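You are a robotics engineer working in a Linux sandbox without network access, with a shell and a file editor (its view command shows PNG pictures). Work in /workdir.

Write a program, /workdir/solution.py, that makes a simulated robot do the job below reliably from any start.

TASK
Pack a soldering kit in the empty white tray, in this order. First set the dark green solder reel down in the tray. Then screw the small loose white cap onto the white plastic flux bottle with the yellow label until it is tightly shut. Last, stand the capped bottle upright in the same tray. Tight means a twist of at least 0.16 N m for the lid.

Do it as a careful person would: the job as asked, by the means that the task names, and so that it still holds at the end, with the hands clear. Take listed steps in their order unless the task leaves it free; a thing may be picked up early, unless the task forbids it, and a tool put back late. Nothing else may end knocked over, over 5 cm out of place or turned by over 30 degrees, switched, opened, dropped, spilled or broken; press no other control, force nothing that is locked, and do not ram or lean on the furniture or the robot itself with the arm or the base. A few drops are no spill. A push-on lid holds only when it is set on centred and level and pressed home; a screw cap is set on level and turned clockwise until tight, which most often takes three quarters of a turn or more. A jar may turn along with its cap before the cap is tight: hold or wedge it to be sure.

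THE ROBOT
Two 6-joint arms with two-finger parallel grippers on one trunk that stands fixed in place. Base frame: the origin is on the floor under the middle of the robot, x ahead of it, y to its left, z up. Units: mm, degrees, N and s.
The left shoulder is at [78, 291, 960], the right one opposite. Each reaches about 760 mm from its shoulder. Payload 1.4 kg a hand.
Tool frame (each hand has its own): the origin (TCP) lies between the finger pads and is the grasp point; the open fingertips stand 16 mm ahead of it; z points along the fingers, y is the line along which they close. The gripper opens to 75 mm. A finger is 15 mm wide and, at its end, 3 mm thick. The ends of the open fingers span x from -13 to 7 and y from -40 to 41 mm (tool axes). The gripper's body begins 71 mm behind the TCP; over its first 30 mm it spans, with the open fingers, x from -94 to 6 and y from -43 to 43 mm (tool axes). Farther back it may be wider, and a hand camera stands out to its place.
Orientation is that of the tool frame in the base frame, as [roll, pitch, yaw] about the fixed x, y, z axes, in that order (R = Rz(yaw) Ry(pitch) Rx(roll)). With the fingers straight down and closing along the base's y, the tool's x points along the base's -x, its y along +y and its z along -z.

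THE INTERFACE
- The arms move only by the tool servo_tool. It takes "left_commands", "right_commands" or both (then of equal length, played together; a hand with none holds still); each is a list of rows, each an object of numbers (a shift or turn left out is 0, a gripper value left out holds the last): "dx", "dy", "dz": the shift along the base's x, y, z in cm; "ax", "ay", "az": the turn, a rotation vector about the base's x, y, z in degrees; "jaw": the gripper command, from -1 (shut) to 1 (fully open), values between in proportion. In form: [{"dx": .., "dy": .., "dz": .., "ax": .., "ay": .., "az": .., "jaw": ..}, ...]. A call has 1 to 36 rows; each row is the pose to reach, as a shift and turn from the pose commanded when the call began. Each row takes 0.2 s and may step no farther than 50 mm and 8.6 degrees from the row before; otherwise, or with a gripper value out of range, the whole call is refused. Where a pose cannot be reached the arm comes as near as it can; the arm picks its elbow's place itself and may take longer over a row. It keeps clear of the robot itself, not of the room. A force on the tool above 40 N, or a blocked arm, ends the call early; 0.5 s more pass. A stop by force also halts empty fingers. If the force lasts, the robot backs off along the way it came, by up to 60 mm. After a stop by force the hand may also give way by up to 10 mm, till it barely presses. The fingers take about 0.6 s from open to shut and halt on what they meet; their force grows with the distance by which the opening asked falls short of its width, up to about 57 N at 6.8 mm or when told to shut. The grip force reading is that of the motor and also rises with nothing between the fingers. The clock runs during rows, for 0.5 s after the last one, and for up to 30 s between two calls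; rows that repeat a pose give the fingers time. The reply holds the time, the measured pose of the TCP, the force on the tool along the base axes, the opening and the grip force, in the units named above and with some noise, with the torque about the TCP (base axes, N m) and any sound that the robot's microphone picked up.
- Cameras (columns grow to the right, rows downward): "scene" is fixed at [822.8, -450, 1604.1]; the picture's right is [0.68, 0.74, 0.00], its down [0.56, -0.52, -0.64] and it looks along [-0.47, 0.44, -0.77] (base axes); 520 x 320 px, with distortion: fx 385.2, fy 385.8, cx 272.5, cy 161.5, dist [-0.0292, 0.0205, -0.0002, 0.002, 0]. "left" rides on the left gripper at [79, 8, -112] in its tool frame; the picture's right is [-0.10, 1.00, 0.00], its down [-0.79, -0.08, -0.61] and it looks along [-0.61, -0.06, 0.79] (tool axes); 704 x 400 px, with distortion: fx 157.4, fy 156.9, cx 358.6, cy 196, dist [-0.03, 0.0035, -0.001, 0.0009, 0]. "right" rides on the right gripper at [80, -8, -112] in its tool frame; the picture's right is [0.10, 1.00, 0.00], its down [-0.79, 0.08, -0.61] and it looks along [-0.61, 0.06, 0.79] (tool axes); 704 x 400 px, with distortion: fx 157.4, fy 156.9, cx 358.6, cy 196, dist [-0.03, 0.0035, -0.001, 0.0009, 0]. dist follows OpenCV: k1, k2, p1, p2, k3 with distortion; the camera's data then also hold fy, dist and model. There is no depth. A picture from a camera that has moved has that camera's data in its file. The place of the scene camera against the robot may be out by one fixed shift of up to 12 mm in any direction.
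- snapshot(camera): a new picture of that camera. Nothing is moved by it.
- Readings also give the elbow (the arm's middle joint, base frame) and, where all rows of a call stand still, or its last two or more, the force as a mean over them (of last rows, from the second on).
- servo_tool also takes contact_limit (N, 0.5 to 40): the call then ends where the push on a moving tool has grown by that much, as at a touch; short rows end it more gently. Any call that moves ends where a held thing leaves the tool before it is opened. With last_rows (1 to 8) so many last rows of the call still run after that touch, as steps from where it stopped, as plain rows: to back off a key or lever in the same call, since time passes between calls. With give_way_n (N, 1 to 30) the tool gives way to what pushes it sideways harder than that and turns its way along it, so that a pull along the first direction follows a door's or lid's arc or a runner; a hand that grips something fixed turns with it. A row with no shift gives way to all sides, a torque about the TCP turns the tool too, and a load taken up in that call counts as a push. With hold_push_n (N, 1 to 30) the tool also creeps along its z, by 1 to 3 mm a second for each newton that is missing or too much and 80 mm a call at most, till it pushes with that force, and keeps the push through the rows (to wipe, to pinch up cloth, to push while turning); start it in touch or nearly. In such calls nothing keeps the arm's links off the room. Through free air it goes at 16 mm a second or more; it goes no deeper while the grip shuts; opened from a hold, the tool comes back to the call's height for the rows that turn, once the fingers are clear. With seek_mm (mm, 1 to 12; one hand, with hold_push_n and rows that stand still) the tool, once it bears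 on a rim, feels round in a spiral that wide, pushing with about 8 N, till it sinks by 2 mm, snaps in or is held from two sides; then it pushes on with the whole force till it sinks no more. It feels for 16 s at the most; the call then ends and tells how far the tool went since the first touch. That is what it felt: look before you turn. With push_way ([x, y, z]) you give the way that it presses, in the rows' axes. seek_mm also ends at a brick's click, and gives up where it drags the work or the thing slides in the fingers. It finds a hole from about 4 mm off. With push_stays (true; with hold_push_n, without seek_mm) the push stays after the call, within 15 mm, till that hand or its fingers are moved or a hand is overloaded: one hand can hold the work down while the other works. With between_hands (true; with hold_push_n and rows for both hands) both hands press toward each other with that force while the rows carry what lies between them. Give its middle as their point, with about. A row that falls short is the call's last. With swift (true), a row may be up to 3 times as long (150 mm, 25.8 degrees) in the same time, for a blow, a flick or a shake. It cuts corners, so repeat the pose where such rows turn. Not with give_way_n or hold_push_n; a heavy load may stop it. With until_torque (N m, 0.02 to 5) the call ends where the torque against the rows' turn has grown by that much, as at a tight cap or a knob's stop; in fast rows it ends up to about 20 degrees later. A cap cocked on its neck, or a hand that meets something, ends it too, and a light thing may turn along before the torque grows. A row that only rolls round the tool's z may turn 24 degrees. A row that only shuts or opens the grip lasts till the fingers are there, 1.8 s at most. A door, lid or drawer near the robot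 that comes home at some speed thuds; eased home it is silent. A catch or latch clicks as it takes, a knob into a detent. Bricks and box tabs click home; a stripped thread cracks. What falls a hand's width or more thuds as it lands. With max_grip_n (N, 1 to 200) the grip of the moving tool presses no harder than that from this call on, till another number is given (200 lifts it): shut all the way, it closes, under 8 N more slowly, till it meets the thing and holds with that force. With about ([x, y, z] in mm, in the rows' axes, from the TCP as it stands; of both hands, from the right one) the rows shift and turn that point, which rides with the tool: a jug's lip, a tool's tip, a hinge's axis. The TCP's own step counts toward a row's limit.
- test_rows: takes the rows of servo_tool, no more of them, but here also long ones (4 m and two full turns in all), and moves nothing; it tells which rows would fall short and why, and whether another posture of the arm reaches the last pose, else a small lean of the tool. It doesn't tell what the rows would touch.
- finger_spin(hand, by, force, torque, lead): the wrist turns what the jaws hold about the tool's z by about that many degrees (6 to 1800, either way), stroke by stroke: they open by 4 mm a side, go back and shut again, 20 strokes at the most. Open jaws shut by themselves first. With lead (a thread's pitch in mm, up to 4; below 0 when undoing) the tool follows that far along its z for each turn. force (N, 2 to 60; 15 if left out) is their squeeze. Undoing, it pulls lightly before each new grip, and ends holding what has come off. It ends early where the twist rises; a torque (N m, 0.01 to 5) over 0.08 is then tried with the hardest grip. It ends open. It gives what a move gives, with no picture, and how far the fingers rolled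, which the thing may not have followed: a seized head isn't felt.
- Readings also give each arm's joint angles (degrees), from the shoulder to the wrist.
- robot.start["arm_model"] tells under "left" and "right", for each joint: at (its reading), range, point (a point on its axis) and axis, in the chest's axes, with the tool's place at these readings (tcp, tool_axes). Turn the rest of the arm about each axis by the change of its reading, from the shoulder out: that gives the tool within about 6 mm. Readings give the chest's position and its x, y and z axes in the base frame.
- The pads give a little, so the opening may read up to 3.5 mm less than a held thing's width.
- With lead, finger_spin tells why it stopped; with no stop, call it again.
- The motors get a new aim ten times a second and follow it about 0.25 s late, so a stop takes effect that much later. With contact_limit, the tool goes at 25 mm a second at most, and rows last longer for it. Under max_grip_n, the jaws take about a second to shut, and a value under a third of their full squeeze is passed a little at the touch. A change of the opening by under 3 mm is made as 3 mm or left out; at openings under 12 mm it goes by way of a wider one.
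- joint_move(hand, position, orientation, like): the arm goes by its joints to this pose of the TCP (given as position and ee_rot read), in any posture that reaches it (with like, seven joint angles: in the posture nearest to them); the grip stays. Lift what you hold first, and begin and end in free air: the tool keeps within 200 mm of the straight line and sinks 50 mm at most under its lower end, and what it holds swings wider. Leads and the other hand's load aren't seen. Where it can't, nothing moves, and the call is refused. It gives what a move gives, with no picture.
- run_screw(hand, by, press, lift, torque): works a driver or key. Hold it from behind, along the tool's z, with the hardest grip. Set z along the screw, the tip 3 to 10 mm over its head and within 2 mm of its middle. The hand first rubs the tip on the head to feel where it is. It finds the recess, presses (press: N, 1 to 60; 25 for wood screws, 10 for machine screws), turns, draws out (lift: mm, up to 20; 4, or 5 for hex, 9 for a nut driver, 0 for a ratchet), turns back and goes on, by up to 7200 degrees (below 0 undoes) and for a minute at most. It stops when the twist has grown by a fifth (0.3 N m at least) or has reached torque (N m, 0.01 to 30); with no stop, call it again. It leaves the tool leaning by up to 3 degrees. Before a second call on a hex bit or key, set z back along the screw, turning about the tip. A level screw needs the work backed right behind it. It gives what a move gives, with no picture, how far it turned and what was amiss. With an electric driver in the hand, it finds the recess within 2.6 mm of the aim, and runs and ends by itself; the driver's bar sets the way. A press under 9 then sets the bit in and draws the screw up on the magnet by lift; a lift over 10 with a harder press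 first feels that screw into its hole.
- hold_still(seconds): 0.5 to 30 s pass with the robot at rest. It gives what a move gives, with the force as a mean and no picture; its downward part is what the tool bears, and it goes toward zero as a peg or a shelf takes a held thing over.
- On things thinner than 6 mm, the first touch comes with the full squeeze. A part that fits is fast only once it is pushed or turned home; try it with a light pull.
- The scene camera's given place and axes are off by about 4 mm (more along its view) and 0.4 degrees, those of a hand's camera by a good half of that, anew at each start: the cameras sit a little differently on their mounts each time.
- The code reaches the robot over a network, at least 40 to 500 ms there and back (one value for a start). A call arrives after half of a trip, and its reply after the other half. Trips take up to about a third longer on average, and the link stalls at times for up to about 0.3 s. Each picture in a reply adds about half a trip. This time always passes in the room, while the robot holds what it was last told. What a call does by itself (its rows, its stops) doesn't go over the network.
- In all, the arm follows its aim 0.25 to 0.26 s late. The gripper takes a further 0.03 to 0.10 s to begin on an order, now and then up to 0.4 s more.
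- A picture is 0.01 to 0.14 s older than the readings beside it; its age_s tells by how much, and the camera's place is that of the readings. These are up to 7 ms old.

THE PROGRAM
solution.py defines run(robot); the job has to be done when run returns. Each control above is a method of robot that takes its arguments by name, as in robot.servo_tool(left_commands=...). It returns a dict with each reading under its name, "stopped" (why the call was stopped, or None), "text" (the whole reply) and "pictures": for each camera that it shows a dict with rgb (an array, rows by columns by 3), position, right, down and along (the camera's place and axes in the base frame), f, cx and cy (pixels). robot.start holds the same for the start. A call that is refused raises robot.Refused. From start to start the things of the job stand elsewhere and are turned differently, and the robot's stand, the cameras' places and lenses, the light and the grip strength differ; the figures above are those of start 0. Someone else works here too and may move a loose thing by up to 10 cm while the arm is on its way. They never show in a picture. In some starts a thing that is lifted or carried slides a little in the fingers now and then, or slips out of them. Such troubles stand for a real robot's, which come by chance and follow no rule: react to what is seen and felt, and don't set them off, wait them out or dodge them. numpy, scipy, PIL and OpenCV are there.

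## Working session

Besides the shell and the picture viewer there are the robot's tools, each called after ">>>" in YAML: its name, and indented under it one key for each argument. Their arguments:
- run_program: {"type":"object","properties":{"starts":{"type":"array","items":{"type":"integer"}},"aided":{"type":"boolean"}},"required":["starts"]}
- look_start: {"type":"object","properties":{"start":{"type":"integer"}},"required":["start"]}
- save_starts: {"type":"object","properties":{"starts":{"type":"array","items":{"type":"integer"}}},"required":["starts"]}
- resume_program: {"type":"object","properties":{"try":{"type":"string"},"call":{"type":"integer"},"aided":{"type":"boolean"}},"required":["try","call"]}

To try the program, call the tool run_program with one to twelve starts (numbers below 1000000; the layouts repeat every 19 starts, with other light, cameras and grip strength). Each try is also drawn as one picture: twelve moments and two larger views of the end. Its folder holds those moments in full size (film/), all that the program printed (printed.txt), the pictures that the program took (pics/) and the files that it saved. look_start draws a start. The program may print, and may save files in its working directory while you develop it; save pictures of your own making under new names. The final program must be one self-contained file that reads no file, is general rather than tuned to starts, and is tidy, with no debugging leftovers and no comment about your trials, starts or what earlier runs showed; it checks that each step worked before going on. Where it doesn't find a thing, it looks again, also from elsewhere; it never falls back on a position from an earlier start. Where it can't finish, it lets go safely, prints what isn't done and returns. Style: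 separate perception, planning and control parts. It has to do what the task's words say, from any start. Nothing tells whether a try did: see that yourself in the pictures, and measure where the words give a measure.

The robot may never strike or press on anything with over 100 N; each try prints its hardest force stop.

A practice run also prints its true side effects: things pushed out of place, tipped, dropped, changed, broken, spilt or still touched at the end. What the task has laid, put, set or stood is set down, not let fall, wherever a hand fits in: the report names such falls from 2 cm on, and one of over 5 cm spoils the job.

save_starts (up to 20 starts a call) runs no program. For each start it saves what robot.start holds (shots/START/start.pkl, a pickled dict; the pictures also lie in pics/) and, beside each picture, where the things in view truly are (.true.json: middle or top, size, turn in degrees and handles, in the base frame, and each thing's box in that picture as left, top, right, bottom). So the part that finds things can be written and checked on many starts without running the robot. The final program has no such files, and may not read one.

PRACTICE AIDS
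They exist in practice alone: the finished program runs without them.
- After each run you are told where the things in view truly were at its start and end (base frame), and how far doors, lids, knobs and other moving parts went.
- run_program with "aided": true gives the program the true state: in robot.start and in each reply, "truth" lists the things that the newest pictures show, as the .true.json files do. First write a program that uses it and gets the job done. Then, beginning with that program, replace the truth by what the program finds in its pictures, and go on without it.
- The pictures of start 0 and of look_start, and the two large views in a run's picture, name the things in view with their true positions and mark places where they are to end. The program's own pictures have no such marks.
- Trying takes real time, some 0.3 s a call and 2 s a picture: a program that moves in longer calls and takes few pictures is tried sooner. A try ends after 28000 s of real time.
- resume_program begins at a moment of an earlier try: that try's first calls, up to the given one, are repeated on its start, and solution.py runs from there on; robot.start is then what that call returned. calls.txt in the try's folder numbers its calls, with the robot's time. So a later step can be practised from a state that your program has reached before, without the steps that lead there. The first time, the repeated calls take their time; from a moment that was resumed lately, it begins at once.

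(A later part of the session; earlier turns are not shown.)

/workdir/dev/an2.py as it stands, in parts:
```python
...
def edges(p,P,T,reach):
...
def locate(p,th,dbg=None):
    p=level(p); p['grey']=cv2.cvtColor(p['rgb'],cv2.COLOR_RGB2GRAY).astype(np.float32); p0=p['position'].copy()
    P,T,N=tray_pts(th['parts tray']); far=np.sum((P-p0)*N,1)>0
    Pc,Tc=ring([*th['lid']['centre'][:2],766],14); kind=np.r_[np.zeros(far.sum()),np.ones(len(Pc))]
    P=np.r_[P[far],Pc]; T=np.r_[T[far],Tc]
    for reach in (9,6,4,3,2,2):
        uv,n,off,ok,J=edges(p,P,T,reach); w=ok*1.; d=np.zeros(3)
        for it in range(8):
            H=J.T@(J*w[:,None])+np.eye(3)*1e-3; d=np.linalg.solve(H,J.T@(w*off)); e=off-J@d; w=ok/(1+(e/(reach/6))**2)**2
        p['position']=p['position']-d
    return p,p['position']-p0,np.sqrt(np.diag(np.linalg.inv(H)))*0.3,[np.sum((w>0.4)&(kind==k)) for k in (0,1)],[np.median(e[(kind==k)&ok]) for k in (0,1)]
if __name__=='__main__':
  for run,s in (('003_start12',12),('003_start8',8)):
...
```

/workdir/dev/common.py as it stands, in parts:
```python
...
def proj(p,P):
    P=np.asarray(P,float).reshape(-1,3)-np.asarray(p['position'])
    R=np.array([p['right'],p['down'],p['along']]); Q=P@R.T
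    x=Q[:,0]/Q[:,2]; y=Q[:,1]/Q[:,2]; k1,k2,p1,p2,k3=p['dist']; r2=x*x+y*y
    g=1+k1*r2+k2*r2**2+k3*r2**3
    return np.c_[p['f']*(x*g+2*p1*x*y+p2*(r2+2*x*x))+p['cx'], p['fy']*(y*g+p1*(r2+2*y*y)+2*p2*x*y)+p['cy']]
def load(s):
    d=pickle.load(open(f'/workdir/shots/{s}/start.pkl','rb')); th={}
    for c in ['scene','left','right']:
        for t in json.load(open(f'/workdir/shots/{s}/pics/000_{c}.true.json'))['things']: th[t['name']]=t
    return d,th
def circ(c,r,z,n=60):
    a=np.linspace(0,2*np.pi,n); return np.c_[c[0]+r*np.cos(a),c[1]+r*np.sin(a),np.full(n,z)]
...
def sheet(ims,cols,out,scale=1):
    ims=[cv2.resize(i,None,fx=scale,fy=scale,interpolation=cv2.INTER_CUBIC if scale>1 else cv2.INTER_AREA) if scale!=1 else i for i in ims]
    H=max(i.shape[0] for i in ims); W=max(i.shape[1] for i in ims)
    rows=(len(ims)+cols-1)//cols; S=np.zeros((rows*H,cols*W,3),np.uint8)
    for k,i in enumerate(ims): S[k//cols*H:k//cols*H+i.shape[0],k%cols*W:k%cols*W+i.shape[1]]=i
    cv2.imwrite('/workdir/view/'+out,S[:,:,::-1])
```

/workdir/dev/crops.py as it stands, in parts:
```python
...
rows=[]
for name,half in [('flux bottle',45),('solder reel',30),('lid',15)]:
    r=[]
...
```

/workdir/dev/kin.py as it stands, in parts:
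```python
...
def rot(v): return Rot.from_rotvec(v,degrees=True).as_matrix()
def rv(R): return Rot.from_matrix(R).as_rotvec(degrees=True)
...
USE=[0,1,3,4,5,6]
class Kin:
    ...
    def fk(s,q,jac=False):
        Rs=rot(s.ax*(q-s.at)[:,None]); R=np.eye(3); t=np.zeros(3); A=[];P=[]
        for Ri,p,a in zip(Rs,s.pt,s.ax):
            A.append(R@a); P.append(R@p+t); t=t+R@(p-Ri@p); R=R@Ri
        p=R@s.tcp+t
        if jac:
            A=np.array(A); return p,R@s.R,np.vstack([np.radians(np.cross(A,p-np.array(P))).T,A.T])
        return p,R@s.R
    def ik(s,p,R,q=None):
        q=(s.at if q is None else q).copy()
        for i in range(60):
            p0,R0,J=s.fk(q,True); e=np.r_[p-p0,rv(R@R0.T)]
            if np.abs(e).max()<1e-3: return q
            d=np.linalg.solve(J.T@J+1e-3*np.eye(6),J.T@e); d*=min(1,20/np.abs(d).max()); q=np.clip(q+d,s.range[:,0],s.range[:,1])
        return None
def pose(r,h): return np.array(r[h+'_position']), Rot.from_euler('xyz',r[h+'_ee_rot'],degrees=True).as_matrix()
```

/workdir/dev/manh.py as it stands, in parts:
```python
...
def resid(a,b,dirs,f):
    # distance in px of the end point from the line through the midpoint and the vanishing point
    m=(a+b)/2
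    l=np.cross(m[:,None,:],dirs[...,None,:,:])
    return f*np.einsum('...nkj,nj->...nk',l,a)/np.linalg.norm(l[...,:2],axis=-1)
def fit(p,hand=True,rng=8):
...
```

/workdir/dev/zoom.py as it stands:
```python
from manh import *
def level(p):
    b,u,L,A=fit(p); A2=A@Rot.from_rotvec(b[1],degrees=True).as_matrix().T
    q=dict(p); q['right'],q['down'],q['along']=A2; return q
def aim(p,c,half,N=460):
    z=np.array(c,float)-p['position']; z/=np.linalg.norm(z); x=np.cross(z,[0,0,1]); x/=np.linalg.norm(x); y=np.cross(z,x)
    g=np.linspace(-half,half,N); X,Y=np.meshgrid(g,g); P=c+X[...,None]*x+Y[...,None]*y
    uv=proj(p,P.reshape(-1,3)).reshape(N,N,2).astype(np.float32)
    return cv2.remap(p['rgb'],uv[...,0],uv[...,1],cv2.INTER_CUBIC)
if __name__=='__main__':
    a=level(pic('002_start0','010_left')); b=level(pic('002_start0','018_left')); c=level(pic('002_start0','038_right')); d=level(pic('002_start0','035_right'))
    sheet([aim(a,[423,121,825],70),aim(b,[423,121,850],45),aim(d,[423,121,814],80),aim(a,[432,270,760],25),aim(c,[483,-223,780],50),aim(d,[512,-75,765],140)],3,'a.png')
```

```bash
cd /workdir/dev; cat > an3.py <<'E'
from common import *
from kin import *
import sys
from scipy.optimize import least_squares
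for run in ('003_start12','003_start8'):
    st,out=pickle.load(open(f'{run}.pkl','rb')); K=Kin(st,'left'); D=[o for o in out if o['h']=='left']
    for o in D:
        r=o['r']; p,R=pose(r,'left'); o['q']=K.ik(p,R,np.array(r['left_joint angles'])[USE]); o['qc']=K.ik(*r['cmd'],o['q']); o['cam']=R.T@(r['pic']['position']-p)
        o['good']=min(o['cnt'])>=8 and o['sd'].max()<0.6
        _,_,J=K.fk(o['q'],True); 
        # gravity torque of a mass near the wrist
        com=np.array([-44,0,-120.]); Jc=J[:3]+np.radians(np.cross(J[3:].T,R@com)).T; o['g']=-Jc[2]*57.3/100
    def res(x,mode):
        e=[]
        for o in D:
            dq=x[:6].copy()
            if 'grav' in mode: dq+=x[12:18]*o['g']
            if 'back' in mode: dq+=x[18:24]*np.clip((o['q']-o['qc'])/0.3,-1,1)
            p0,R0=K.fk(o['q']); p,R=K.fk(o['q']+dq); R=R@rot(x[6:9]); 
            a=rv(R@R0.T@o['E'].T); b=(p+R@(o['cam']+x[9:12]))-(p0+R0@o['cam'])-(o['view']['position']-o['r']['pic']['position'])
            e.append(np.r_[a/0.1,b/0.7*o['good']])
        return np.array(e)
    for mode,tool in (('',0.2),('',3),('grav',0.2),('grav',3),('grav back',0.2),('grav back',3)):
        pri=np.r_[[3]*6,[tool]*3,[2]*3,[1]*6,[0.5]*6]
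        f=least_squares(lambda x:np.r_[res(x,mode).ravel(),x/pri],np.zeros(24),loss='soft_l1'); e=res(f.x,mode); g=[o['good'] for o in D]
        print(run,mode,tool,'rot rms',(e[:,:3].std(0)*0.1).round(2),'pos',(e[g,3:].std(0)*0.7).round(1),sum(g)); print('    off',f.x[:6],'tool',f.x[6:9],'cam',f.x[9:12],'g',f.x[12:18],'b',f.x[18:])
E
python3 an3.py| sed 's/  */ /g'
```

```text
003_start12 0.2 rot rms [0.11 0.2 0.21] pos [1.5 3.6 6.1] 8
 off [ 0.08 -4.68 5.49 -5.39 -0.79 3.04] tool [-0.08 0.01 -0.02] cam [ 0.35 6.57 -6.18] g [0. 0. 0. 0. 0. 0.] b [0. 0. 0. 0. 0. 0.]
003_start12 3 rot rms [0.11 0.2 0.21] pos [1.5 3.6 6. ] 8
 off [ 0.1 -4.67 5.51 -5.42 -0.79 -0.68] tool [-0.09 0.01 -3.76] cam [ 0.4 3.83 -6.29] g [0. 0. 0. 0. 0. 0.] b [0. 0. 0. 0. 0. 0.]
003_start12 grav 0.2 rot rms [0.12 0.22 0.2 ] pos [1.4 3.7 2.6] 8
 off [ 0.07 -5.22 14.77 -6.2 -0.84 3.03] tool [-0.12 -0.03 -0.02] cam [ 0.55 6.59 -6.52] g [ 0. 0.12 -3.36 3.54 1.23 0.02] b [0. 0. 0. 0. 0. 0.]
003_start12 grav 3 rot rms [0.12 0.22 0.2 ] pos [1.4 3.7 2.6] 8
 off [ 0.08 -5.21 14.76 -6.22 -0.84 -0.66] tool [-0.13 -0.03 -3.73] cam [ 0.6 3.85 -6.6 ] g [-0. 0.11 -3.35 3.53 1.23 0.02] b [0. 0. 0. 0. 0. 0.]
003_start12 grav back 0.2 rot rms [0.12 0.22 0.13] pos [1.5 3.7 2.5] 8
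 off [ 0.11 -4.79 15.21 -6.39 -0.83 2.98] tool [-0.11 -0.02 -0.02] cam [ 0.66 6.22 -7.37] g [-0. 0.02 -3.51 3.71 0.51 0.02] b [ 0.24 0.05 0.11 -0.01 0.01 0.09]
003_start12 grav back 3 rot rms [0.12 0.22 0.13] pos [1.6 3.7 2.5] 8
 off [ 0.12 -4.81 15.23 -6.4 -0.84 -0.62] tool [-0.12 -0.02 -3.64] cam [ 0.71 3.56 -7.41] g [ 0. 0.03 -3.52 3.71 0.5 0.02] b [ 0.24 0.05 0.11 -0.01 0.01 0.08]
003_start8 0.2 rot rms [0.21 0.18 0.22] pos [0.6 1.2 0.8] 14
 off [-0.68 0.11 0.06 0.67 -1.44 -2.16] tool [0.06 0.27 0.01] cam [-0.56 -0.83 -1.45] g [0. 0. 0. 0. 0. 0.] b [0. 0. 0. 0. 0. 0.]
003_start8 3 rot rms [0.22 0.17 0.22] pos [0.6 1.2 0.8] 14
 off [-0.7 0.11 0.06 0.66 -1.43 -0.99] tool [0.07 0.28 1.2 ] cam [-0.5 -0.09 -1.43] g [0. 0. 0. 0. 0. 0.] b [0. 0. 0. 0. 0. 0.]
003_start8 grav 0.2 rot rms [0.2 0.08 0.22] pos [0.6 1.2 0.7] 14
 off [-0.72 -0.15 -1.49 0.97 -1.53 -2.21] tool [-0.03 0.15 0.01] cam [-1.13 -0.87 -0.33] g [-0. 0.05 0.47 0.13 0.21 0. ] b [0. 0. 0. 0. 0. 0.]
003_start8 grav 3 rot rms [0.2 0.08 0.22] pos [0.6 1.2 0.7] 14
 off [-0.73 -0.15 -1.48 0.96 -1.53 -1.03] tool [-0.03 0.16 1.2 ] cam [-1.08 -0.06 -0.32] g [0. 0.05 0.46 0.13 0.18 0. ] b [0. 0. 0. 0. 0. 0.]
003_start8 grav back 0.2 rot rms [0.2 0.08 0.14] pos [0.6 0.9 0.6] 14
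 off [-0.65 -0.4 -1.48 0.96 -1.53 -2.18] tool [-0.03 0.16 0.01] cam [-0.91 -0.91 -0.37] g [ 0. 0.13 0.44 0.15 -0. 0.01] b [0.25 0.07 0. 0.02 0.03 0.02]
003_start8 grav back 3 rot rms [0.2 0.08 0.14] pos [0.6 0.9 0.6] 14
 off [-0.66 -0.4 -1.47 0.95 -1.53 -1. ] tool [-0.03 0.17 1.21] cam [-0.86 -0.08 -0.36] g [ 0. 0.13 0.44 0.15 -0.03 0.01] b [0.25 0.07 0. 0.02 0.03 0.02]
```

```bash
cd /workdir/dev; cat > an4.py <<'E'
from common import *
from kin import *
for run in ('003_start12','003_start8'):
    st,log=pickle.load(open(f'../runs/{run}/log.pkl','rb'))
    K={h:Kin(st,h) for h in ('left','right')}; last={}; D=[]
    for i,r in enumerate(log):
        h=r['hand']; q=np.array(r[h+'_joint angles'])[USE]; qc=K[h].ik(*r['cmd'],q); qm=K[h].ik(*pose(r,h),q)
        if h in last and i>34: D.append(np.r_[qm-last[h],qc-qm])
        last[h]=qm
    D=np.array(D)
    for j in range(6):
        dq,l=D[:,j],D[:,6+j]; o=[]
        for lo,hi in ((-99,-1.5),(-1.5,-.5),(-.5,-.15),(.15,.5),(.5,1.5),(1.5,99)):
            m=(dq>lo)&(dq<hi); o.append(f'{l[m].mean():5.2f}±{l[m].std():.2f}({m.sum():2d})' if m.sum() else '')
        print(run,j,*o)
E
python3 an4.py
cat > an5.py <<'E'
from zoom import *
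from kin import *
st,out=pickle.load(open('003_start8.pkl','rb')); th={t['name']:t for t in st['truth']}
c=np.array(th['flux bottle']['centre']); ims=[]
prof=[(26,0),(28,3),(28,6),(28,44),(28,80),(12,108),(15,110),(12,128),(10,128)]
for o in out:
    if o['h']!='left' or min(o['cnt'])<8 or o['sd'].max()>0.6: continue
    p=o['view']; u=proj(p,c)[0]; print(u, p['position']-c)
    N=420; half=80; im=aim(p,c,half,N)
    z=c-p['position']; dist=np.linalg.norm(z); z/=dist; x=np.cross(z,[0,0,1]); x/=np.linalg.norm(x); y=np.cross(z,x)
    for r,h in prof:
        P=circ(c,r,750+h,40)-p['position']; uv=(np.c_[P@x,P@y]*dist/(P@z)[:,None]+half)*(N-1)/2/half
        for a in uv: cv2.circle(im,np.int32(np.round(a)),0,(255,0,0),1)
    ims.append(im)
sheet([ims[i] for i in (0,1,3,5,6,7,8,9)],4,'a.png')
E
python3 an5.py
```

```text
003_start12 0 -0.07±0.07( 6) -0.11±0.11( 3) -0.07±0.12(14)  0.17±0.10(13)  0.21±0.05( 6)  0.17±0.07( 5)
003_start12 1 -0.79±0.16( 7) -0.89±0.16( 7) -0.61±0.23( 8)  0.35±0.40(10)  0.78±0.17( 7)  0.65±0.18( 6)
003_start12 2 -0.43±0.29(19) -0.57±0.18( 8) -0.32±0.26( 6)  0.35±0.34(11)  0.49±0.15( 8)  0.34±0.30(18)
003_start12 3 -0.23±0.18(13) -0.24±0.21(16) -0.20±0.20( 6)  0.27±0.23( 5)  0.14±0.18(14)  0.22±0.23(15)
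003_start12 4 -0.28±0.10( 2) -0.24±0.18(10) -0.24±0.16(11)  0.15±0.20(11)  0.28±0.05( 8)  0.22±0.15( 2)
003_start12 5 -0.23±0.14( 5) -0.23±0.12( 9) -0.14±0.17(10)  0.20±0.19( 9)  0.34±0.08( 6)  0.39±0.14( 7)
003_start8 0 -0.08±0.05( 6) -0.07±0.03( 3) -0.16±0.12(13)  0.16±0.12(18)  0.22±0.07( 5)  0.30±0.08( 5)
003_start8 1 -0.99±0.17( 5) -1.05±0.12( 8) -0.59±0.44( 8)  0.67±0.17( 4)  0.66±0.20( 8)  0.66±0.19( 6)
003_start8 2 -0.43±0.29(17) -0.41±0.25(12) -0.48±0.23( 7)  0.49±0.22( 5)  0.53±0.25( 8)  0.41±0.30(19)
003_start8 3 -0.24±0.23(12) -0.27±0.20(17) -0.20±0.26( 6)  0.30±0.12( 9)  0.29±0.18(15)  0.37±0.23(11)
003_start8 4 -0.34±0.06( 3) -0.32±0.13( 8) -0.33±0.14(11)  0.17±0.13(10)  0.24±0.10(10)  0.17±0.09( 2)
003_start8 5 -0.18±0.14( 7) -0.15±0.10( 6) -0.17±0.14(10)  0.17±0.10( 9)  0.33±0.14( 7)  0.36±0.11( 7)
[263.15  50.73] [-48.64 124.8  272.18]
[336.65 144.94] [-152.11  104.16  238.97]
[272.63 120.58] [-116.8   156.75  150.97]
[152.83  16.54] [-41.35 173.27 181.78]
[261.   152.41] [-157.54  289.24  160.5 ]
[240.35  65.95] [-34.05 158.96 171.04]
[142.49  70.51] [-75.87 218.66 169.83]
[226.95  86.3 ] [-39.53 202.97 178.73]
[257.79 121.01] [-45.   186.69 220.99]
[165.85  62.08] [-65.7  222.49 195.52]
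[174.51 109.26] [-120.2   251.97  168.93]
[203.9  138.56] [-185.14  296.23  170.7 ]
[270.15  80.81] [-12.61 137.03 235.67]
[219.48 131.11] [-74.49 246.98 223.98]
```

View /workdir/view/a.png

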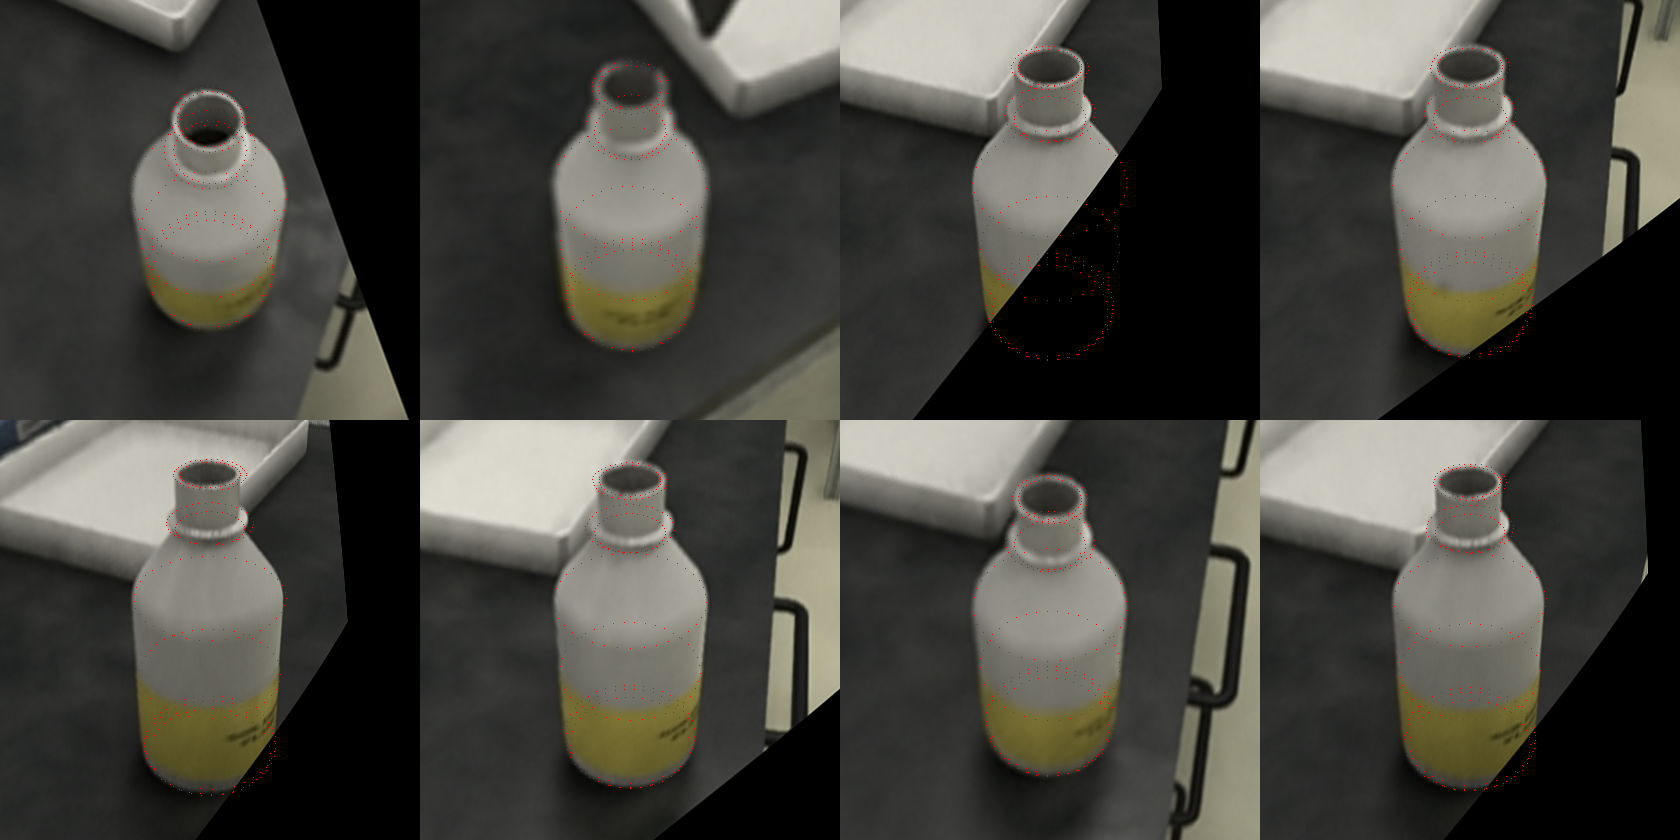

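```bash
mkdir -p /workdir/src; cd /workdir/src; cat > p0_head.py <<'E'
"""Packs a soldering kit: reel into the tray, cap onto the flux bottle, bottle into the tray.

Lengths are in mm, angles in degrees, forces in N, all in the robot's base frame.
"""
from dataclasses import dataclass, field
from itertools import product

import cv2
import numpy as np
from scipy.ndimage import maximum_filter
from scipy.spatial.transform import Rotation

# ======================================================================================
# The workplace and the parts of the kit
# ======================================================================================

BENCH_Z = 750.0
WORK_X = (270.0, 780.0)  # the part of the bench that the arms can serve
WORK_Y = (-600.0, 460.0)

TRAY_HALF = np.array([80.0, 110.0])
TRAY_HEIGHT = 30.0
TRAY_FLOOR = 3.0

REEL_RADIUS, REEL_HEIGHT = 32.0, 44.0
CAP_RADIUS, CAP_HEIGHT = 14.0, 16.0
BOTTLE_RADIUS, BOTTLE_HEIGHT = 28.0, 128.0
BOTTLE_BODY = ((26.0, 0.0), (28.0, 3.0), (28.0, 80.0), (12.0, 108.0))  # (radius, height)
BOTTLE_NECK = ((12.0, 112.0), (12.0, BOTTLE_HEIGHT))
BOTTLE_COLLAR = ((15.0, 109.0), (15.0, 111.0))
BOTTLE_MOUTH = (10.0, BOTTLE_HEIGHT)
LABEL_TOP = 44.0

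JAW_OPEN = 75.0
FINGER_AHEAD = 16.0  # how far the fingertips stand ahead of the TCP
UP = np.array([0.0, 0.0, 1.0])


def turn(vector):
    """Rotation matrix (or matrices) of a rotation vector."""
    return Rotation.from_rotvec(vector, degrees=True).as_matrix()


def turn_vector(matrix):
    return Rotation.from_matrix(matrix).as_rotvec(degrees=True)


def unit(vectors):
    vectors = np.asarray(vectors, float)
    return vectors / np.maximum(np.linalg.norm(vectors, axis=-1, keepdims=True), 1e-9)


def level_distance(a, b):
    return float(np.hypot(a[0] - b[0], a[1] - b[1]))


def heading(vector):
    return float(np.degrees(np.arctan2(vector[1], vector[0])))


def rings(profile, count=48):
    """Points on the circles (radius, height) of a round thing that stands on the origin."""
    angles = np.arange(count) * 2 * np.pi / count
    return np.vstack([np.c_[r * np.cos(angles), r * np.sin(angles), np.full(count, z)] for r, z in profile])


def box(xs, ys, zs):
    return np.array(list(product(xs, ys, zs)), float)


@dataclass
class Pose:
    at: np.ndarray
    axes: np.ndarray = field(default_factory=lambda: np.eye(3))

    def outward(self, points):
        """Points given in this frame, in the parent frame."""
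        return np.asarray(points, float) @ self.axes.T + self.at

    def inward(self, points):
        return (np.asarray(points, float) - self.at) @ self.axes

    def __mul__(self, other):
        return Pose(self.outward(other.at), self.axes @ other.axes)

    def inverse(self):
        return Pose(-self.at @ self.axes, self.axes.T)

    def shifted(self, shift):
        return Pose(self.at + shift, self.axes)

    def turned(self, vector, about):
        rotation = turn(vector)
        return Pose(about + rotation @ (self.at - about), rotation @ self.axes)


E
cat > p1_perception.py <<'E'
# ======================================================================================
# Perception
# ======================================================================================


class View:
    """A picture with the lens and the pose of its camera."""

    def __init__(self, picture):
        self.rgb = np.ascontiguousarray(picture["rgb"], np.uint8)
        axes = np.array([picture["right"], picture["down"], picture["along"]], float).T
        self.pose = Pose(np.array(picture["position"], float), Rotation.from_matrix(axes).as_matrix())
        self.focal = np.array([picture["f"], picture.get("fy", picture["f"])], float)
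        self.centre = np.array([picture["cx"], picture["cy"]], float)
        self.lens = np.array(picture.get("dist", np.zeros(5)), float)
        self.clear = np.zeros(self.rgb.shape[:2], np.uint8)
        self.clear[2:-2, 2:-2] = 1
        self.colour = self._balanced_colour()

    def _balanced_colour(self):
        """Brightness, greenness and yellowness of each pixel, with the bench's colour cast taken out."""
        rgb = self.rgb.astype(np.float32)
        grid = bench_grid(12.0, BENCH_Z)
        bench = self.sample(rgb, self.project(grid))[self.sees(grid)]
        bench = bench[(bench.min(1) > 20) & (bench.max(1) < 245)]
        if len(bench) > 100:
            rgb = rgb / np.median(bench / bench.mean(1, keepdims=True), axis=0).astype(np.float32)
        return rgb @ np.float32([[1 / 3, -0.5, 0.5], [1 / 3, 1.0, 0.5], [1 / 3, -0.5, -1.0]])

    def project(self, points):
        local = self.pose.inward(points)
        depth = np.maximum(local[..., 2], 1.0)
        x, y = np.clip(local[..., 0] / depth, -4, 4), np.clip(local[..., 1] / depth, -4, 4)
        k1, k2, p1, p2, k3 = self.lens
        r2 = x * x + y * y
        gain = 1 + r2 * (k1 + r2 * (k2 + r2 * k3))
        bent = np.stack([x * gain + 2 * p1 * x * y + p2 * (r2 + 2 * x * x),
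                         y * gain + 2 * p2 * x * y + p1 * (r2 + 2 * y * y)], -1)
        return bent * self.focal + self.centre

    @staticmethod
    def sample(image, pixels, interpolation=cv2.INTER_LINEAR):
        flat = np.clip(pixels, -9, 9999).astype(np.float32).reshape(-1, 2)
        count = len(flat)
        flat = np.vstack([flat, np.zeros((1000 - count % 1000, 2), np.float32)]).reshape(-1, 1000, 2)
        values = cv2.remap(image, flat, None, interpolation)
        return values.reshape(-1, *image.shape[2:])[:count].reshape(pixels.shape[:-1] + image.shape[2:])

    def sees(self, points):
        ahead = unit(self.pose.inward(points))[..., 2] > 0.3
        return ahead & (self.sample(self.clear, self.project(points), cv2.INTER_NEAREST) > 0)

    def colour_at(self, points):
        return self.sample(self.colour, self.project(points))

    def hide(self, points, margin=3):
        """Leaves out what lies behind the convex body around these points."""
        hull = cv2.convexHull(np.int32(np.round(self.project(points))))
        cv2.fillConvexPoly(self.clear, hull, 0)
        cv2.polylines(self.clear, [hull], True, 0, 2 * margin + 1)

    def hide_gripper(self, tool, opening):
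        for side in (-1, 1):
            pad = side * opening / 2
            self.hide(tool.outward(np.vstack([box((-10, 5), (pad, pad + side * 3), (FINGER_AHEAD,)),
                                              box((-80, 0), (pad, pad + side * 32), (-62,))])), 2)
        self.hide(tool.outward(box((-90, 4), (-72, 72), (-58, -90))))
        self.hide(tool.outward(box((-60, -12), (-36, 36), (-90, -180))))


def bench_grid(step, height):
    xs, ys = np.meshgrid(np.arange(*WORK_X, step), np.arange(*WORK_Y, step), indexing="ij")
    return np.stack([xs, ys, np.full(xs.shape, height)], -1)


# ---- The camera's true orientation, from the level and plumb edges of the room -------


def straight_edges(view):
    """The ends of the picture's straight edges as rays in the camera's frame, and their lengths in pixels."""
    zoom, border = 1.5, np.array([30, 15])
    lens = np.array([[view.focal[0], 0, view.centre[0]], [0, view.focal[1], view.centre[1]], [0, 0, 1]])
    ideal = lens.copy()
    ideal[:2, 2] += border
    ideal[:2] *= zoom
    size = tuple(int(v) for v in (np.array(view.rgb.shape[1::-1]) + 2 * border) * zoom)
    maps = cv2.initUndistortRectifyMap(lens, view.lens, None, ideal, size, cv2.CV_32FC1)
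    grey = np.uint8(255 * (cv2.cvtColor(view.rgb, cv2.COLOR_RGB2GRAY) / 255) ** 0.6)
    straight = cv2.remap(grey, *maps, cv2.INTER_CUBIC, borderMode=cv2.BORDER_REPLICATE)
    clear = cv2.remap(cv2.erode(view.clear, np.ones((5, 5), np.uint8)), *maps, cv2.INTER_NEAREST)
    found = cv2.createLineSegmentDetector(cv2.LSD_REFINE_STD, 0.6).detect(straight)[0]
    ends = np.zeros((0, 2, 2)) if found is None else found.reshape(-1, 2, 2)
    lengths = np.linalg.norm(ends[:, 0] - ends[:, 1], axis=1) / zoom
    keep = lengths > 12
    for share in (0.1, 0.5, 0.9):
        keep &= view.sample(clear, ends[:, 0] * share + ends[:, 1] * (1 - share), cv2.INTER_NEAREST) > 0
    rays = np.concatenate([ends[keep], np.ones((keep.sum(), 2, 1))], -1) @ np.linalg.inv(ideal).T
    return rays, lengths[keep]


def room_turn(view, room, span):
    """The turn, within span, that makes the camera see the room's edges along the room's axes.

    Returns its rotation vector and covariance, or None if the picture shows too few such edges.
    """
    rays, lengths = straight_edges(view)
    if len(rays) < 12:
        return None

    def misses(vectors):
        """For each edge and room axis, by how many pixels the edge's ends miss that direction."""
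        directions = np.swapaxes(np.swapaxes(turn(vectors) @ view.pose.axes, -1, -2) @ room, -1, -2)
        lines = np.cross(rays.mean(1)[:, None], directions[..., None, :, :])
        across = np.einsum("...nkj,nj->...nk", lines, rays[:, 0])
        return view.focal[0] * across / np.linalg.norm(lines[..., :2], axis=-1)

    steps = np.linspace(-span, span, 2 * int(np.ceil(span / 2)) + 1)
    trials = box(steps, steps, steps)
    slant = np.degrees(np.abs(misses(trials)).min(-1) / (lengths / 2))
    best = None
    for vector in trials[np.argsort(-np.exp(-(slant / 1.5) ** 2) @ lengths)[:4]]:
        for tolerance in (1.5, 1.0, 0.7, 0.5, 0.3, 0.3, 0.2, 0.2):
            table = misses(vector + np.vstack([np.zeros(3), 0.01 * np.eye(3)]))
            table = table[:, np.arange(len(rays)), np.abs(table[0]).argmin(1)]
            miss, slope = table[0], (table[1:] - table[0]).T / 0.01
            noise = np.hypot(0.12, np.radians(tolerance) * lengths / 2)
            weight = (noise * (1 + (miss / noise) ** 2)) ** -2
            spread = np.linalg.inv(slope.T @ (slope * weight[:, None]) + np.eye(3) / 25)
            vector = vector - spread @ slope.T @ (weight * miss)
        support = np.exp(-(miss / noise / 1.5) ** 2) @ lengths
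        if best is None or support > best[0]:
            best = support, vector, spread
    support, vector, spread = best
    if support < 700 or np.abs(vector).max() > span + 2:
        return None
    return vector, spread


# ---- Outlines of the things, and fitting them to a picture ---------------------------


def silhouette(view, points, behind=()):
    """Points and tangents along the outline of a convex body, less what other convex bodies cover."""
    pixels = view.project(points)
    order = cv2.convexHull(np.float32(pixels), returnPoints=False)[:, 0]
    order = np.append(order, order[0])
    run = np.append(0, np.cumsum(np.linalg.norm(np.diff(pixels[order], axis=0), axis=1)))
    stations = np.linspace(0, run[-1], int(np.clip(run[-1] / 2, 24, 160)), endpoint=False)
    side = np.clip(np.searchsorted(run, stations, "right") - 1, 0, len(order) - 2)
    share = (stations - run[side]) / np.maximum(run[side + 1] - run[side], 1e-9)
    along = points[order[side + 1]] - points[order[side]]
    return uncovered(view, (points[order[side]] + share[:, None] * along, unit(along)), behind)


def circle(view, pose, radius, height):
    scale = np.linalg.norm(np.diff(view.project(pose.outward([[0, 0, height], [radius, 0, height]])), axis=0))
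    local = rings([(radius, height)], int(np.clip(3 * scale, 24, 96)))
    return pose.outward(local), unit(np.cross(UP, local)) @ pose.axes.T


def uncovered(view, edge, bodies):
    points, tangents = edge
    keep = np.ones(len(points), bool)
    for body in bodies:
        hull = cv2.convexHull(np.float32(view.project(body)))
        keep &= np.array([cv2.pointPolygonTest(hull, pixel, True) < -1.0 for pixel in view.project(points).tolist()])
    return points[keep], tangents[keep]


def facing(view, pose, edge, sign=1):
    """The part of a circle on a round thing that faces the camera, or with sign -1 faces away."""
    points, tangents = edge
    keep = sign * np.sum(np.cross(tangents, pose.axes[:, 2]) * unit(view.pose.at - points), 1) > 0.08
    return points[keep], tangents[keep]


def tray_edges(view, pose):
    corners = box(TRAY_HALF[0] * np.array([-1, 1]), TRAY_HALF[1] * np.array([-1, 1]), (0, TRAY_HEIGHT))
    points, tangents = silhouette(view, pose.outward(corners))
    local = pose.inward(points)
    keep = (np.max(TRAY_HALF - np.abs(local[:, :2]), axis=1) > 12) & (local[:, 2] > TRAY_HEIGHT - 1)
    foot = (np.max(TRAY_HALF - np.abs(local[:, :2]), axis=1) > 12) & (local[:, 2] < 1)
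    return [(points[keep | foot], tangents[keep | foot])]


def reel_edges(view, pose):
    return [circle(view, pose, REEL_RADIUS, REEL_HEIGHT)]


def cap_edges(view, pose):
    return [circle(view, pose, CAP_RADIUS, CAP_HEIGHT)]


def bottle_edges(view, pose):
    body, neck, collar = (pose.outward(rings(part)) for part in (BOTTLE_BODY, BOTTLE_NECK, BOTTLE_COLLAR))
    return [silhouette(view, body, (neck, collar)),
            silhouette(view, neck, (collar,)),
            facing(view, pose, circle(view, pose, *BOTTLE_MOUTH)),
            facing(view, pose, circle(view, pose, BOTTLE_RADIUS, LABEL_TOP))]


@dataclass
class Sighting:
    """A thing as one picture shows it. The pose is that of the middle of its foot."""
    pose: Pose
    spread: np.ndarray  # covariance of its place
    support: float  # share of the visible outline that lies on edges of the picture
    visible: float  # share of the outline that is in sight


def edge_profiles(view, edges_of, pose, reach, turns):
    """Edge strength across each visible point of the outline, and how those points move with the pose."""
    points, tangents = (np.vstack(part) for part in zip(*edges_of(view, pose)))
    seen = view.sees(points)
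    points, tangents = points[seen], tangents[seen]
    pixels = view.project(points)
    along = unit(view.project(points + 0.5 * tangents) - pixels)
    normals = np.c_[-along[:, 1], along[:, 0]]
    offsets = np.arange(-reach - 0.5, reach + 0.51, 0.25)
    lines = pixels[:, None] + offsets[:, None] * normals[:, None]
    colours = np.mean([view.sample(view.colour, lines + side * along[:, None], cv2.INTER_CUBIC)
                       for side in (-0.7, 0.0, 0.7)], axis=0)
    strength = np.linalg.norm((colours[:, 4:] - colours[:, :-4]) * [1.0, 1.5, 0.7], axis=-1)
    motions = list(np.eye(3)) + [np.radians(np.cross(axis, points - pose.at)) for axis in turns]
    slopes = np.stack([np.sum((view.project(points + 0.1 * m) - pixels) * normals, 1) / 0.1 for m in motions], 1)
    return strength, offsets[2:-2], slopes, seen.mean() if len(seen) else 0.0


def fit_outline(view, edges_of, pose, doubt, height_doubt, turns=()):
    """Moves a thing, from a guess good to about doubt, till its outline lies on the picture's edges.

    Its height is trusted to height_doubt. It may also turn about the axes in turns.
    """
    guess = pose.at
    turns = np.reshape(turns, (-1, 3))

    def moved(step):
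        return Pose(pose.at + step[:3], turn(step[3:] @ turns) @ pose.axes)

    ray = unit(pose.at - view.pose.at)
    scale = view.focal[0] / max(view.pose.inward(pose.at)[2], 40.0)
    reach = float(np.ceil(np.clip(1.5 * (doubt + height_doubt / 2) * scale, 3, 16)))
    strength, offsets, slopes, visible = edge_profiles(view, edges_of, pose, reach, turns)
    if len(strength) < 12:
        return None
    across = np.linspace(-doubt, doubt, 2 * int(np.clip(doubt * scale * 1.5, 3, 8)) + 1)
    deep = np.linspace(-2, 2, 7) * height_doubt / max(abs(ray[2]), 0.4)
    sideways = unit(np.cross(ray, [0.3, 0.9, 0.1]))
    trials = np.array(list(product(across, across, deep, *[(-3.0, 0.0, 3.0)] * len(turns))))
    trials[:, :3] = trials[:, :3] @ np.array([sideways, np.cross(ray, sideways), ray])
    index = np.clip(np.rint((trials @ slopes.T - offsets[0]) / 0.25).astype(int), 0, len(offsets) - 1)
    pose = moved(trials[np.sqrt(strength)[np.arange(len(strength)), index].sum(1).argmax()])

    for reach, tolerance in ((2.5, 1.0), (1.5, 0.6), (1.5, 0.4), (1.5, 0.4)):
        strength, offsets, slopes, visible = edge_profiles(view, edges_of, pose, reach, turns)
        if len(strength) < 12:
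            return None
        peak = strength.argmax(1)
        inner = np.clip(peak, 1, len(offsets) - 2)
        before, top, after = (strength[np.arange(len(peak)), inner + k] for k in (-1, 0, 1))
        shift = offsets[inner] + 0.125 * np.clip((before - after) / np.minimum(before - 2 * top + after, -1e-6), -2, 2)
        trust = (peak == inner) * np.clip((top - 2.0) / 6.0, 0, 1)
        prior = np.diag([1e-3, 1e-3, 0.5 / height_doubt ** 2] + [1e-2] * len(turns))
        pull = prior[:, 2] * (guess[2] - pose.at[2])
        step = np.zeros(slopes.shape[1])
        for _ in range(5):
            weight = trust / (1 + ((shift - slopes @ step) / tolerance) ** 2)
            normal = slopes.T @ (slopes * weight[:, None])
            step = np.linalg.solve(normal + prior, slopes.T @ (weight * shift) + pull)
        pose = moved(step)
    support = np.mean((trust > 0.3) & (np.abs(shift - slopes @ step) < 0.7))
    spread = np.linalg.inv(normal / max(weight.sum(), 1.0) + 1e-6 * np.eye(len(step)))[:3, :3] * 0.15 ** 2
    return Sighting(pose, spread, float(support), float(visible))


# ---- Finding the things on the bench -------------------------------------------------


def peaks(score, grid, floor, count=4):
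    """The best places of a score over the bench, best first."""
    rows, columns = np.nonzero((score == maximum_filter(score, 9)) & (score > floor))
    return [(rows[k], columns[k], np.append(grid[rows[k], columns[k], :2], BENCH_Z))
            for k in np.argsort(-score[rows, columns])[:count]]


class TopView:
    """A picture laid out flat, as it would be if all that it shows lay at one height."""

    def __init__(self, view, height, step):
        self.grid = bench_grid(step, height)
        self.seen = np.float32(view.sees(self.grid))
        self.bright, self.green, self.yellow = np.moveaxis(view.colour_at(self.grid), -1, 0)
        self.step = step

    def offsets(self, reach):
        line = np.arange(-int(reach / self.step), int(reach / self.step) + 1) * self.step
        return np.meshgrid(line, line, indexing="ij")

    def mean(self, layer, window, least=0.5):
        """Mean of a layer over a window around each place; nan where too little of it is in sight."""
        window = np.float32(window / window.sum())
        total, seen = (cv2.filter2D(np.float32(image), -1, window, borderType=cv2.BORDER_CONSTANT)
                       for image in (layer * self.seen, self.seen))
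        return np.where(seen > least, total / np.maximum(seen, least), np.nan)


def tray_guesses(view):
    """An evenly bright rectangle with darker bench along its sides."""
    top = TopView(view, BENCH_Z + TRAY_HEIGHT / 2, 5.0)
    light = np.log(top.bright + 20) - 3 * (np.abs(top.yellow) + np.abs(top.green)) / (top.bright + 20)
    x, y = top.offsets(170)
    yaws, scores = np.arange(0, 180, 6), []
    for yaw in yaws:
        local = np.stack([x, y], -1) @ turn(yaw * UP)[:2, :2]
        outside = np.max(np.abs(local) - TRAY_HALF, axis=-1)
        border = (outside > 5) & (outside < 25)
        scores.append(top.mean(light, outside < -5) - top.mean(np.minimum(light, np.log(140)), border, 0.35))
    scores = np.nan_to_num(scores)
    return [Pose(at, turn(yaws[scores[:, i, j].argmax()] * UP)) for i, j, at in peaks(scores.max(0), top.grid, 0.25, 2)]


def reel_guesses(view):
    """A green ring around a white label."""
    top = TopView(view, BENCH_Z + REEL_HEIGHT, 3.0)
    radius = np.hypot(*top.offsets(40))
    rim = (radius > 21) & (radius < 29)
    green = top.mean(np.clip(top.green / (top.bright + 15), -0.1, 0.18), rim)
    label = top.mean(np.log(top.bright + 10), radius < 11) - top.mean(np.log(top.bright + 10), rim)
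    return [Pose(at) for _, _, at in peaks(np.nan_to_num(np.maximum(green, 0) * np.clip(label, 0, 1.2)), top.grid, 0.025)]


def cap_guesses(view):
    """A small colourless disc that is brighter than what lies around it."""
    top = TopView(view, BENCH_Z + CAP_HEIGHT, 2.5)
    x, y = top.offsets(24)
    radius = np.hypot(x, y)
    light = np.log(top.bright + 20)
    tint = (np.abs(top.yellow) + np.abs(top.green)) / (top.bright + 20)
    around = [top.mean(light, (radius > 17) & (radius < 23) & (x * dx + y * dy > 0.7 * radius), 0.3)
              for dx, dy in rings([(1, 0)], 8)[:, :2]]
    around = np.sort(np.nan_to_num(around, nan=9.0), axis=0)[:6].mean(0)
    score = top.mean(light - 2 * tint, radius < 11, 0.7) - around
    return [Pose(at) for _, _, at in peaks(np.nan_to_num(score), top.grid, 0.1, 8)]


def bottle_guesses(view):
    """A yellow band with a colourless, light body over it."""
    grid = bench_grid(6.0, BENCH_Z)
    toward = unit((view.pose.at - grid) * [1, 1, 0])
    wall = np.stack([grid + BOTTLE_RADIUS * toward @ turn(angle * UP) for angle in (-50, -20, 20, 50)])

    def band(heights):
        points = np.concatenate([wall + height * UP for height in heights])
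        bright, green, yellow = np.moveaxis(view.colour_at(points), -1, 0)
        seen = view.sees(points)
        tint = np.clip((yellow - np.abs(green - yellow / 3)) / (bright + 15), 0, 0.5)
        return [(layer * seen).sum(0) / np.maximum(seen.sum(0), len(points) / 2) for layer in (tint, bright)]

    (label, label_bright), (body, body_bright) = band((14, 25, 36)), band((54, 66, 78))
    score = (label - body) * np.clip(body_bright / (label_bright + 1), 0, 1)
    return [Pose(at) for _, _, at in peaks(score, grid, 0.12)]


E
cd ../dev; cat > t_perc.py <<'E'
from common import *
import sys,time
exec(open('../src/p0_head.py').read()+open('../src/p1_perception.py').read())
def tool_of(r,h): return Pose(np.array(r[h+'_position']),Rotation.from_euler('xyz',r[h+'_ee_rot'],degrees=True).as_matrix())
KIND={'parts tray':(tray_guesses,tray_edges,10,[UP]),'solder reel':(reel_guesses,reel_edges,6,()),'lid':(cap_guesses,cap_edges,4,()),'flux bottle':(bottle_guesses,bottle_edges,8,())}
def test(tag,p,th,tool=None,draw=None):
    v=View(p); t=time.time()
    if tool: v.hide_gripper(tool,75)
    rt=room_turn(v,np.eye(3),8 if tool else 1)
    if rt: v.pose.axes=turn(rt[0])@v.pose.axes
    o=[]; im=cv2.resize(v.rgb//2+v.rgb//2*v.clear[...,None],None,fx=2,fy=2,interpolation=cv2.INTER_CUBIC)
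    for n,(gs,ed,doubt,turns) in KIND.items():
        tr=np.array([*th[n]['centre'][:2],750]); S=[fit_outline(v,ed,g,doubt,6,turns) for g in gs(v)]
        txt=''
        for k,s in enumerate(S):
            if s is None: continue
            good=level_distance(s.pose.at,tr)<30
            if good: txt+=f'[{k}]{np.round(s.pose.at-tr).astype(int)} {s.support:.2f}/{s.visible:.1f} '
            elif s.support>0.6: txt+=f'F{k}:{s.support:.2f}/{s.visible:.1f} '
            if good or s.support>0.6:
                for P,T in ed(v,s.pose):
                    for u in v.project(P): cv2.circle(im,np.int32(np.round(u*2+0.5)),0,(255,0,0) if good else (0,255,255),1)
        o.append(n[-4:]+' '+(txt or '-'))
    print(tag,'' if rt else 'NOROOM',' | '.join(o).replace('  ',' '))
    return im
if __name__=='__main__':
    for s in range(19):
        d,th=load(s); test(s,d['pictures']['scene'],th)
    st,log=pickle.load(open(f'../runs/003_start12/log.pkl','rb')); th={t['name']:t for t in st['truth']}; ims=[]
    for r in [r for r in log if 'pic' in r][::2]:
        ims.append(test(r['hand'],r['pic'],th,tool_of(r,r['hand'])))
    sheet([ims[2],ims[5]],1,'a.png')
E
time python3 t_perc.py
```

```text
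0  tray [0][ 8 12 -2] 0.94/1.0 | reel [0][ 7 11 -2] 0.79/1.0 F1:0.61/1.0 F3:0.61/1.0 | lid [0][10 11 0] 1.00/1.0 F2:0.62/1.0 F3:0.67/1.0 F4:0.62/1.0 F5:0.71/1.0 F6:0.62/1.0 | ttle [0][10 10 2] 0.77/1.0 
1  tray [1][-4 -7 1] 1.00/1.0 | reel [0][-5 -9 -3] 0.89/1.0 | lid [0][-4 -7 0] 1.00/1.0 | ttle [0][-4 -8 3] 0.75/1.0 
2  tray [0][-1 -9 -7] 0.75/1.0 | reel [0][ 4 -6 -3] 0.95/1.0 | lid [0][ 5 -5 -1] 1.00/1.0 F1:0.79/1.0 F7:0.62/1.0 | ttle [0][ 7 -5 3] 0.73/1.0 
3  tray [0][-10 -3 -11] 1.00/1.0 | reel [0][-5 2 -5] 0.95/1.0 | lid [0][-2 1 -2] 1.00/1.0 F3:0.62/1.0 | ttle [0][-4 1 -2] 0.83/1.0 
4  tray [0][-12 -15 -9] 0.95/1.0 | reel [0][-5 -9 -3] 0.92/1.0 | lid [0][ -6 -10 -2] 1.00/1.0 F2:0.79/1.0 F3:0.79/1.0 F6:0.71/1.0 F7:0.88/1.0 | ttle [0][ -5 -10  0] 0.77/1.0 
5  tray [0][-15 -5 -7] 0.78/1.0 | reel [0][-12 -5 -6] 1.00/1.0 | lid [0][-7 -7 -1] 1.00/1.0 F5:0.62/1.0 F6:0.67/0.8 | ttle [0][-8 -6 0] 0.67/1.0 
6  tray [0][-12 11 -11] 0.85/1.0 | reel [0][-7 7 -8] 0.93/1.0 | lid [0][-1 1 -1] 1.00/1.0 F2:0.67/1.0 F5:0.62/1.0 F6:0.67/1.0 F7:0.67/1.0 | ttle [0][-6 7 -4] 0.73/1.0 
7  tray [0][ -3  2 -14] 0.85/1.0 | reel [0][ 1 -6 -8] 0.92/1.0 | lid [0][ 6 -14 -1] 1.00/1.0 F6:0.65/1.0 | ttle [0][ 3 -8 -3] 0.68/1.0 F1:0.65/0.3 
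8  tray [0][-3 -5 -7] 1.00/1.0 | reel [0][ 0 -1 -3] 1.00/1.0 | lid [0][ 1 -1 -1] 1.00/1.0 F1:0.71/1.0 | ttle [0][ 0 -1 -1] 0.74/1.0 
9  tray F0:0.88/0.6 [1][ -7  5 -13] 0.94/1.0 | reel [0][-7 -3 -6] 0.77/1.0 | lid [0][ -6 -13 -1] 1.00/1.0 F2:0.79/1.0 F7:0.67/1.0 | ttle [0][-6 -5 -3] 0.80/1.0 
10  tray [0][ -8  2 -15] 0.97/1.0 | reel [0][-1 -6 -6] 0.97/1.0 | lid [0][ 3 -10  0] 1.00/1.0 F6:0.71/1.0 | ttle [0][ 1 -7 -3] 0.71/1.0 
11  tray [1][ 0  8 -12] 0.97/1.0 | reel [0][ 3 1 -9] 0.87/1.0 | lid [0][10 -3 -1] 0.71/1.0 F2:0.71/1.0 F3:0.68/1.0 F7:0.67/1.0 | ttle [0][ 9 -1 0] 0.75/1.0 
12  tray [0][-6 -1 -1] 0.69/1.0 | reel [0][-4 -2 -1] 0.85/1.0 | lid [0][-2 -2 0] 1.00/1.0 | ttle [0][ 0 -3 3] 0.73/1.0 
13  tray [0][-5 4 -9] 0.95/1.0 | reel [0][-1 2 -5] 0.97/1.0 | lid F2:0.67/1.0 F3:0.62/1.0 F5:0.75/1.0 [7][ 4 1 -1] 0.62/1.0 | ttle [0][4 2 1] 0.82/1.0 
14  tray [0][-6 10 -5] 0.99/1.0 F1:0.84/0.5 | reel [0][-5 8 -7] 0.98/1.0 F2:0.66/1.0 | lid [0][-6 5 -1] 1.00/1.0 F1:0.79/1.0 | ttle [0][-6 6 1] 0.79/1.0 
15  tray - | reel [1][ -1  0 -11] 1.00/1.0 | lid [0][ 6 -6 -1] 1.00/1.0 F2:0.75/1.0 F5:0.71/1.0 F6:0.62/1.0 F7:0.62/1.0 | ttle [0][ 5 -4 0] 0.70/1.0 
16  tray [0][-5 7 -3] 0.96/1.0 | reel [0][-3 6 -3] 0.97/1.0 | lid [0][-1 8 0] 1.00/1.0 F2:0.62/1.0 | ttle [0][1 8 3] 0.80/1.0 
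17  tray F0:0.62/1.0 [1][ 4 -17 -9] 0.95/1.0 | reel [0][ 8 -13 -4] 0.93/1.0 | lid [0][ 8 -6 -2] 1.00/1.0 F1:0.67/1.0 | ttle -
18  tray [0][-10  1 -7] 0.70/1.0 | reel [0][ 0 1 -6] 0.98/1.0 | lid [0][ 2 5 -3] 1.00/1.0 F2:0.71/1.0 | ttle [0][2 5 0] 0.88/1.0 
right  tray - | reel [0][ 8 -2 -4] 0.84/1.0 | lid F3:0.61/1.0 | ttle -
right  tray - | reel [0][ 5 -3 -1] 0.64/1.0 | lid [0][ 3 -16  3] 1.00/1.0 F2:0.75/1.0 F6:0.62/1.0 | ttle [0][ 2 -11  6] 0.59/1.0 
right  tray [0][ 7 -3 2] 0.86/0.8 | reel [0][ 6 -4 1] 0.89/1.0 | lid [0][ 5 -9 4] 1.00/1.0 F1:0.67/1.0 F4:0.67/1.0 | ttle [0][7 1 0] 0.87/0.3 
right  tray - | reel [0][-4 -7 -3] 0.46/1.0 | lid [1][ 5 -8 4] 1.00/1.0 F2:0.62/1.0 F5:0.62/1.0 F7:0.71/1.0 | ttle [0][8 6 2] 0.64/1.0 
left  tray [1][ 9 -1 -7] 0.98/0.7 | reel - | lid [0][ 8 -1 -3] 1.00/1.0 | ttle [0][ 9 0 -4] 0.94/1.0 
left  tray [0][17 5 -6] 1.00/1.0 | reel [0][13 7 -5] 0.84/1.0 | lid F0:0.75/1.0 F1:0.83/1.0 [2][15 6 -5] 1.00/1.0 F3:0.62/1.0 F4:0.67/1.0 | ttle [0][13 5 -2] 0.80/1.0 
left  tray [0][ 18 -4 -13] 1.00/0.3 | reel [0][14 3 -9] 0.84/1.0 | lid F0:0.62/1.0 F2:0.76/1.0 F4:0.67/1.0 F7:0.62/1.0 | ttle -
left  tray [0][15 0 -8] 1.00/0.5 [1][-19 22 -2] 0.73/0.3 | reel [0][13 8 -5] 0.81/1.0 | lid F0:0.67/1.0 F3:0.79/1.0 F4:0.62/1.0 F5:0.62/1.0 F6:0.67/1.0 | ttle -
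left  tray F1:0.80/0.3 | reel [0][ 8 1 -5] 0.84/1.0 | lid F0:0.74/1.0 F1:0.76/1.0 F6:0.60/1.0 | ttle [0][12 0 -4] 0.75/1.0 
left  tray [0][ 4 -5 0] 1.00/0.3 F1:0.82/0.3 | reel F1:0.69/0.5 | lid [0][ 8 0 -3] 1.00/1.0 F3:0.62/1.0 F6:0.67/1.0 | ttle [0][ 9 1 -5] 0.90/1.0 
left  tray - | reel - | lid [0][18 1 -6] 1.00/1.0 F1:0.62/1.0 F2:0.62/1.0 F3:0.62/1.0 F4:0.79/1.0 F6:0.75/1.0 | ttle [0][17 1 0] 0.77/1.0 
left  tray - | reel [0][10 1 -5] 0.81/1.0 | lid F0:0.65/1.0 F1:0.73/1.0 F5:0.71/1.0 | ttle [0][12 -1 -3] 0.71/0.8 
left  tray - | reel [0][12 2 -6] 0.68/1.0 | lid F1:0.67/1.0 F2:0.75/1.0 F3:0.62/1.0 F4:0.79/1.0 | ttle [0][12 1 -4] 0.77/1.0 
left  tray [1][12 1 -7] 1.00/0.7 | reel [0][12 1 -8] 0.95/1.0 | lid F0:0.67/1.0 F1:0.75/1.0 F4:0.62/1.0 F5:0.71/1.0 F6:0.62/1.0 | ttle [0][13 2 -6] 0.75/0.7 
left  tray - | reel [0][11 2 -3] 0.79/1.0 | lid [0][13 0 -7] 1.00/1.0 F1:0.71/1.0 F2:0.71/1.0 F3:0.62/1.0 F7:0.75/1.0 | ttle [0][12 0 -1] 0.75/1.0 
left  tray - | reel - | lid [0][16 -1 -3] 1.00/1.0 F1:0.69/0.7 F7:0.62/1.0 | ttle [0][16 -1 1] 0.82/0.9 
real	0m33.051s
user	0m35.774s
sys	0m1.633s
```

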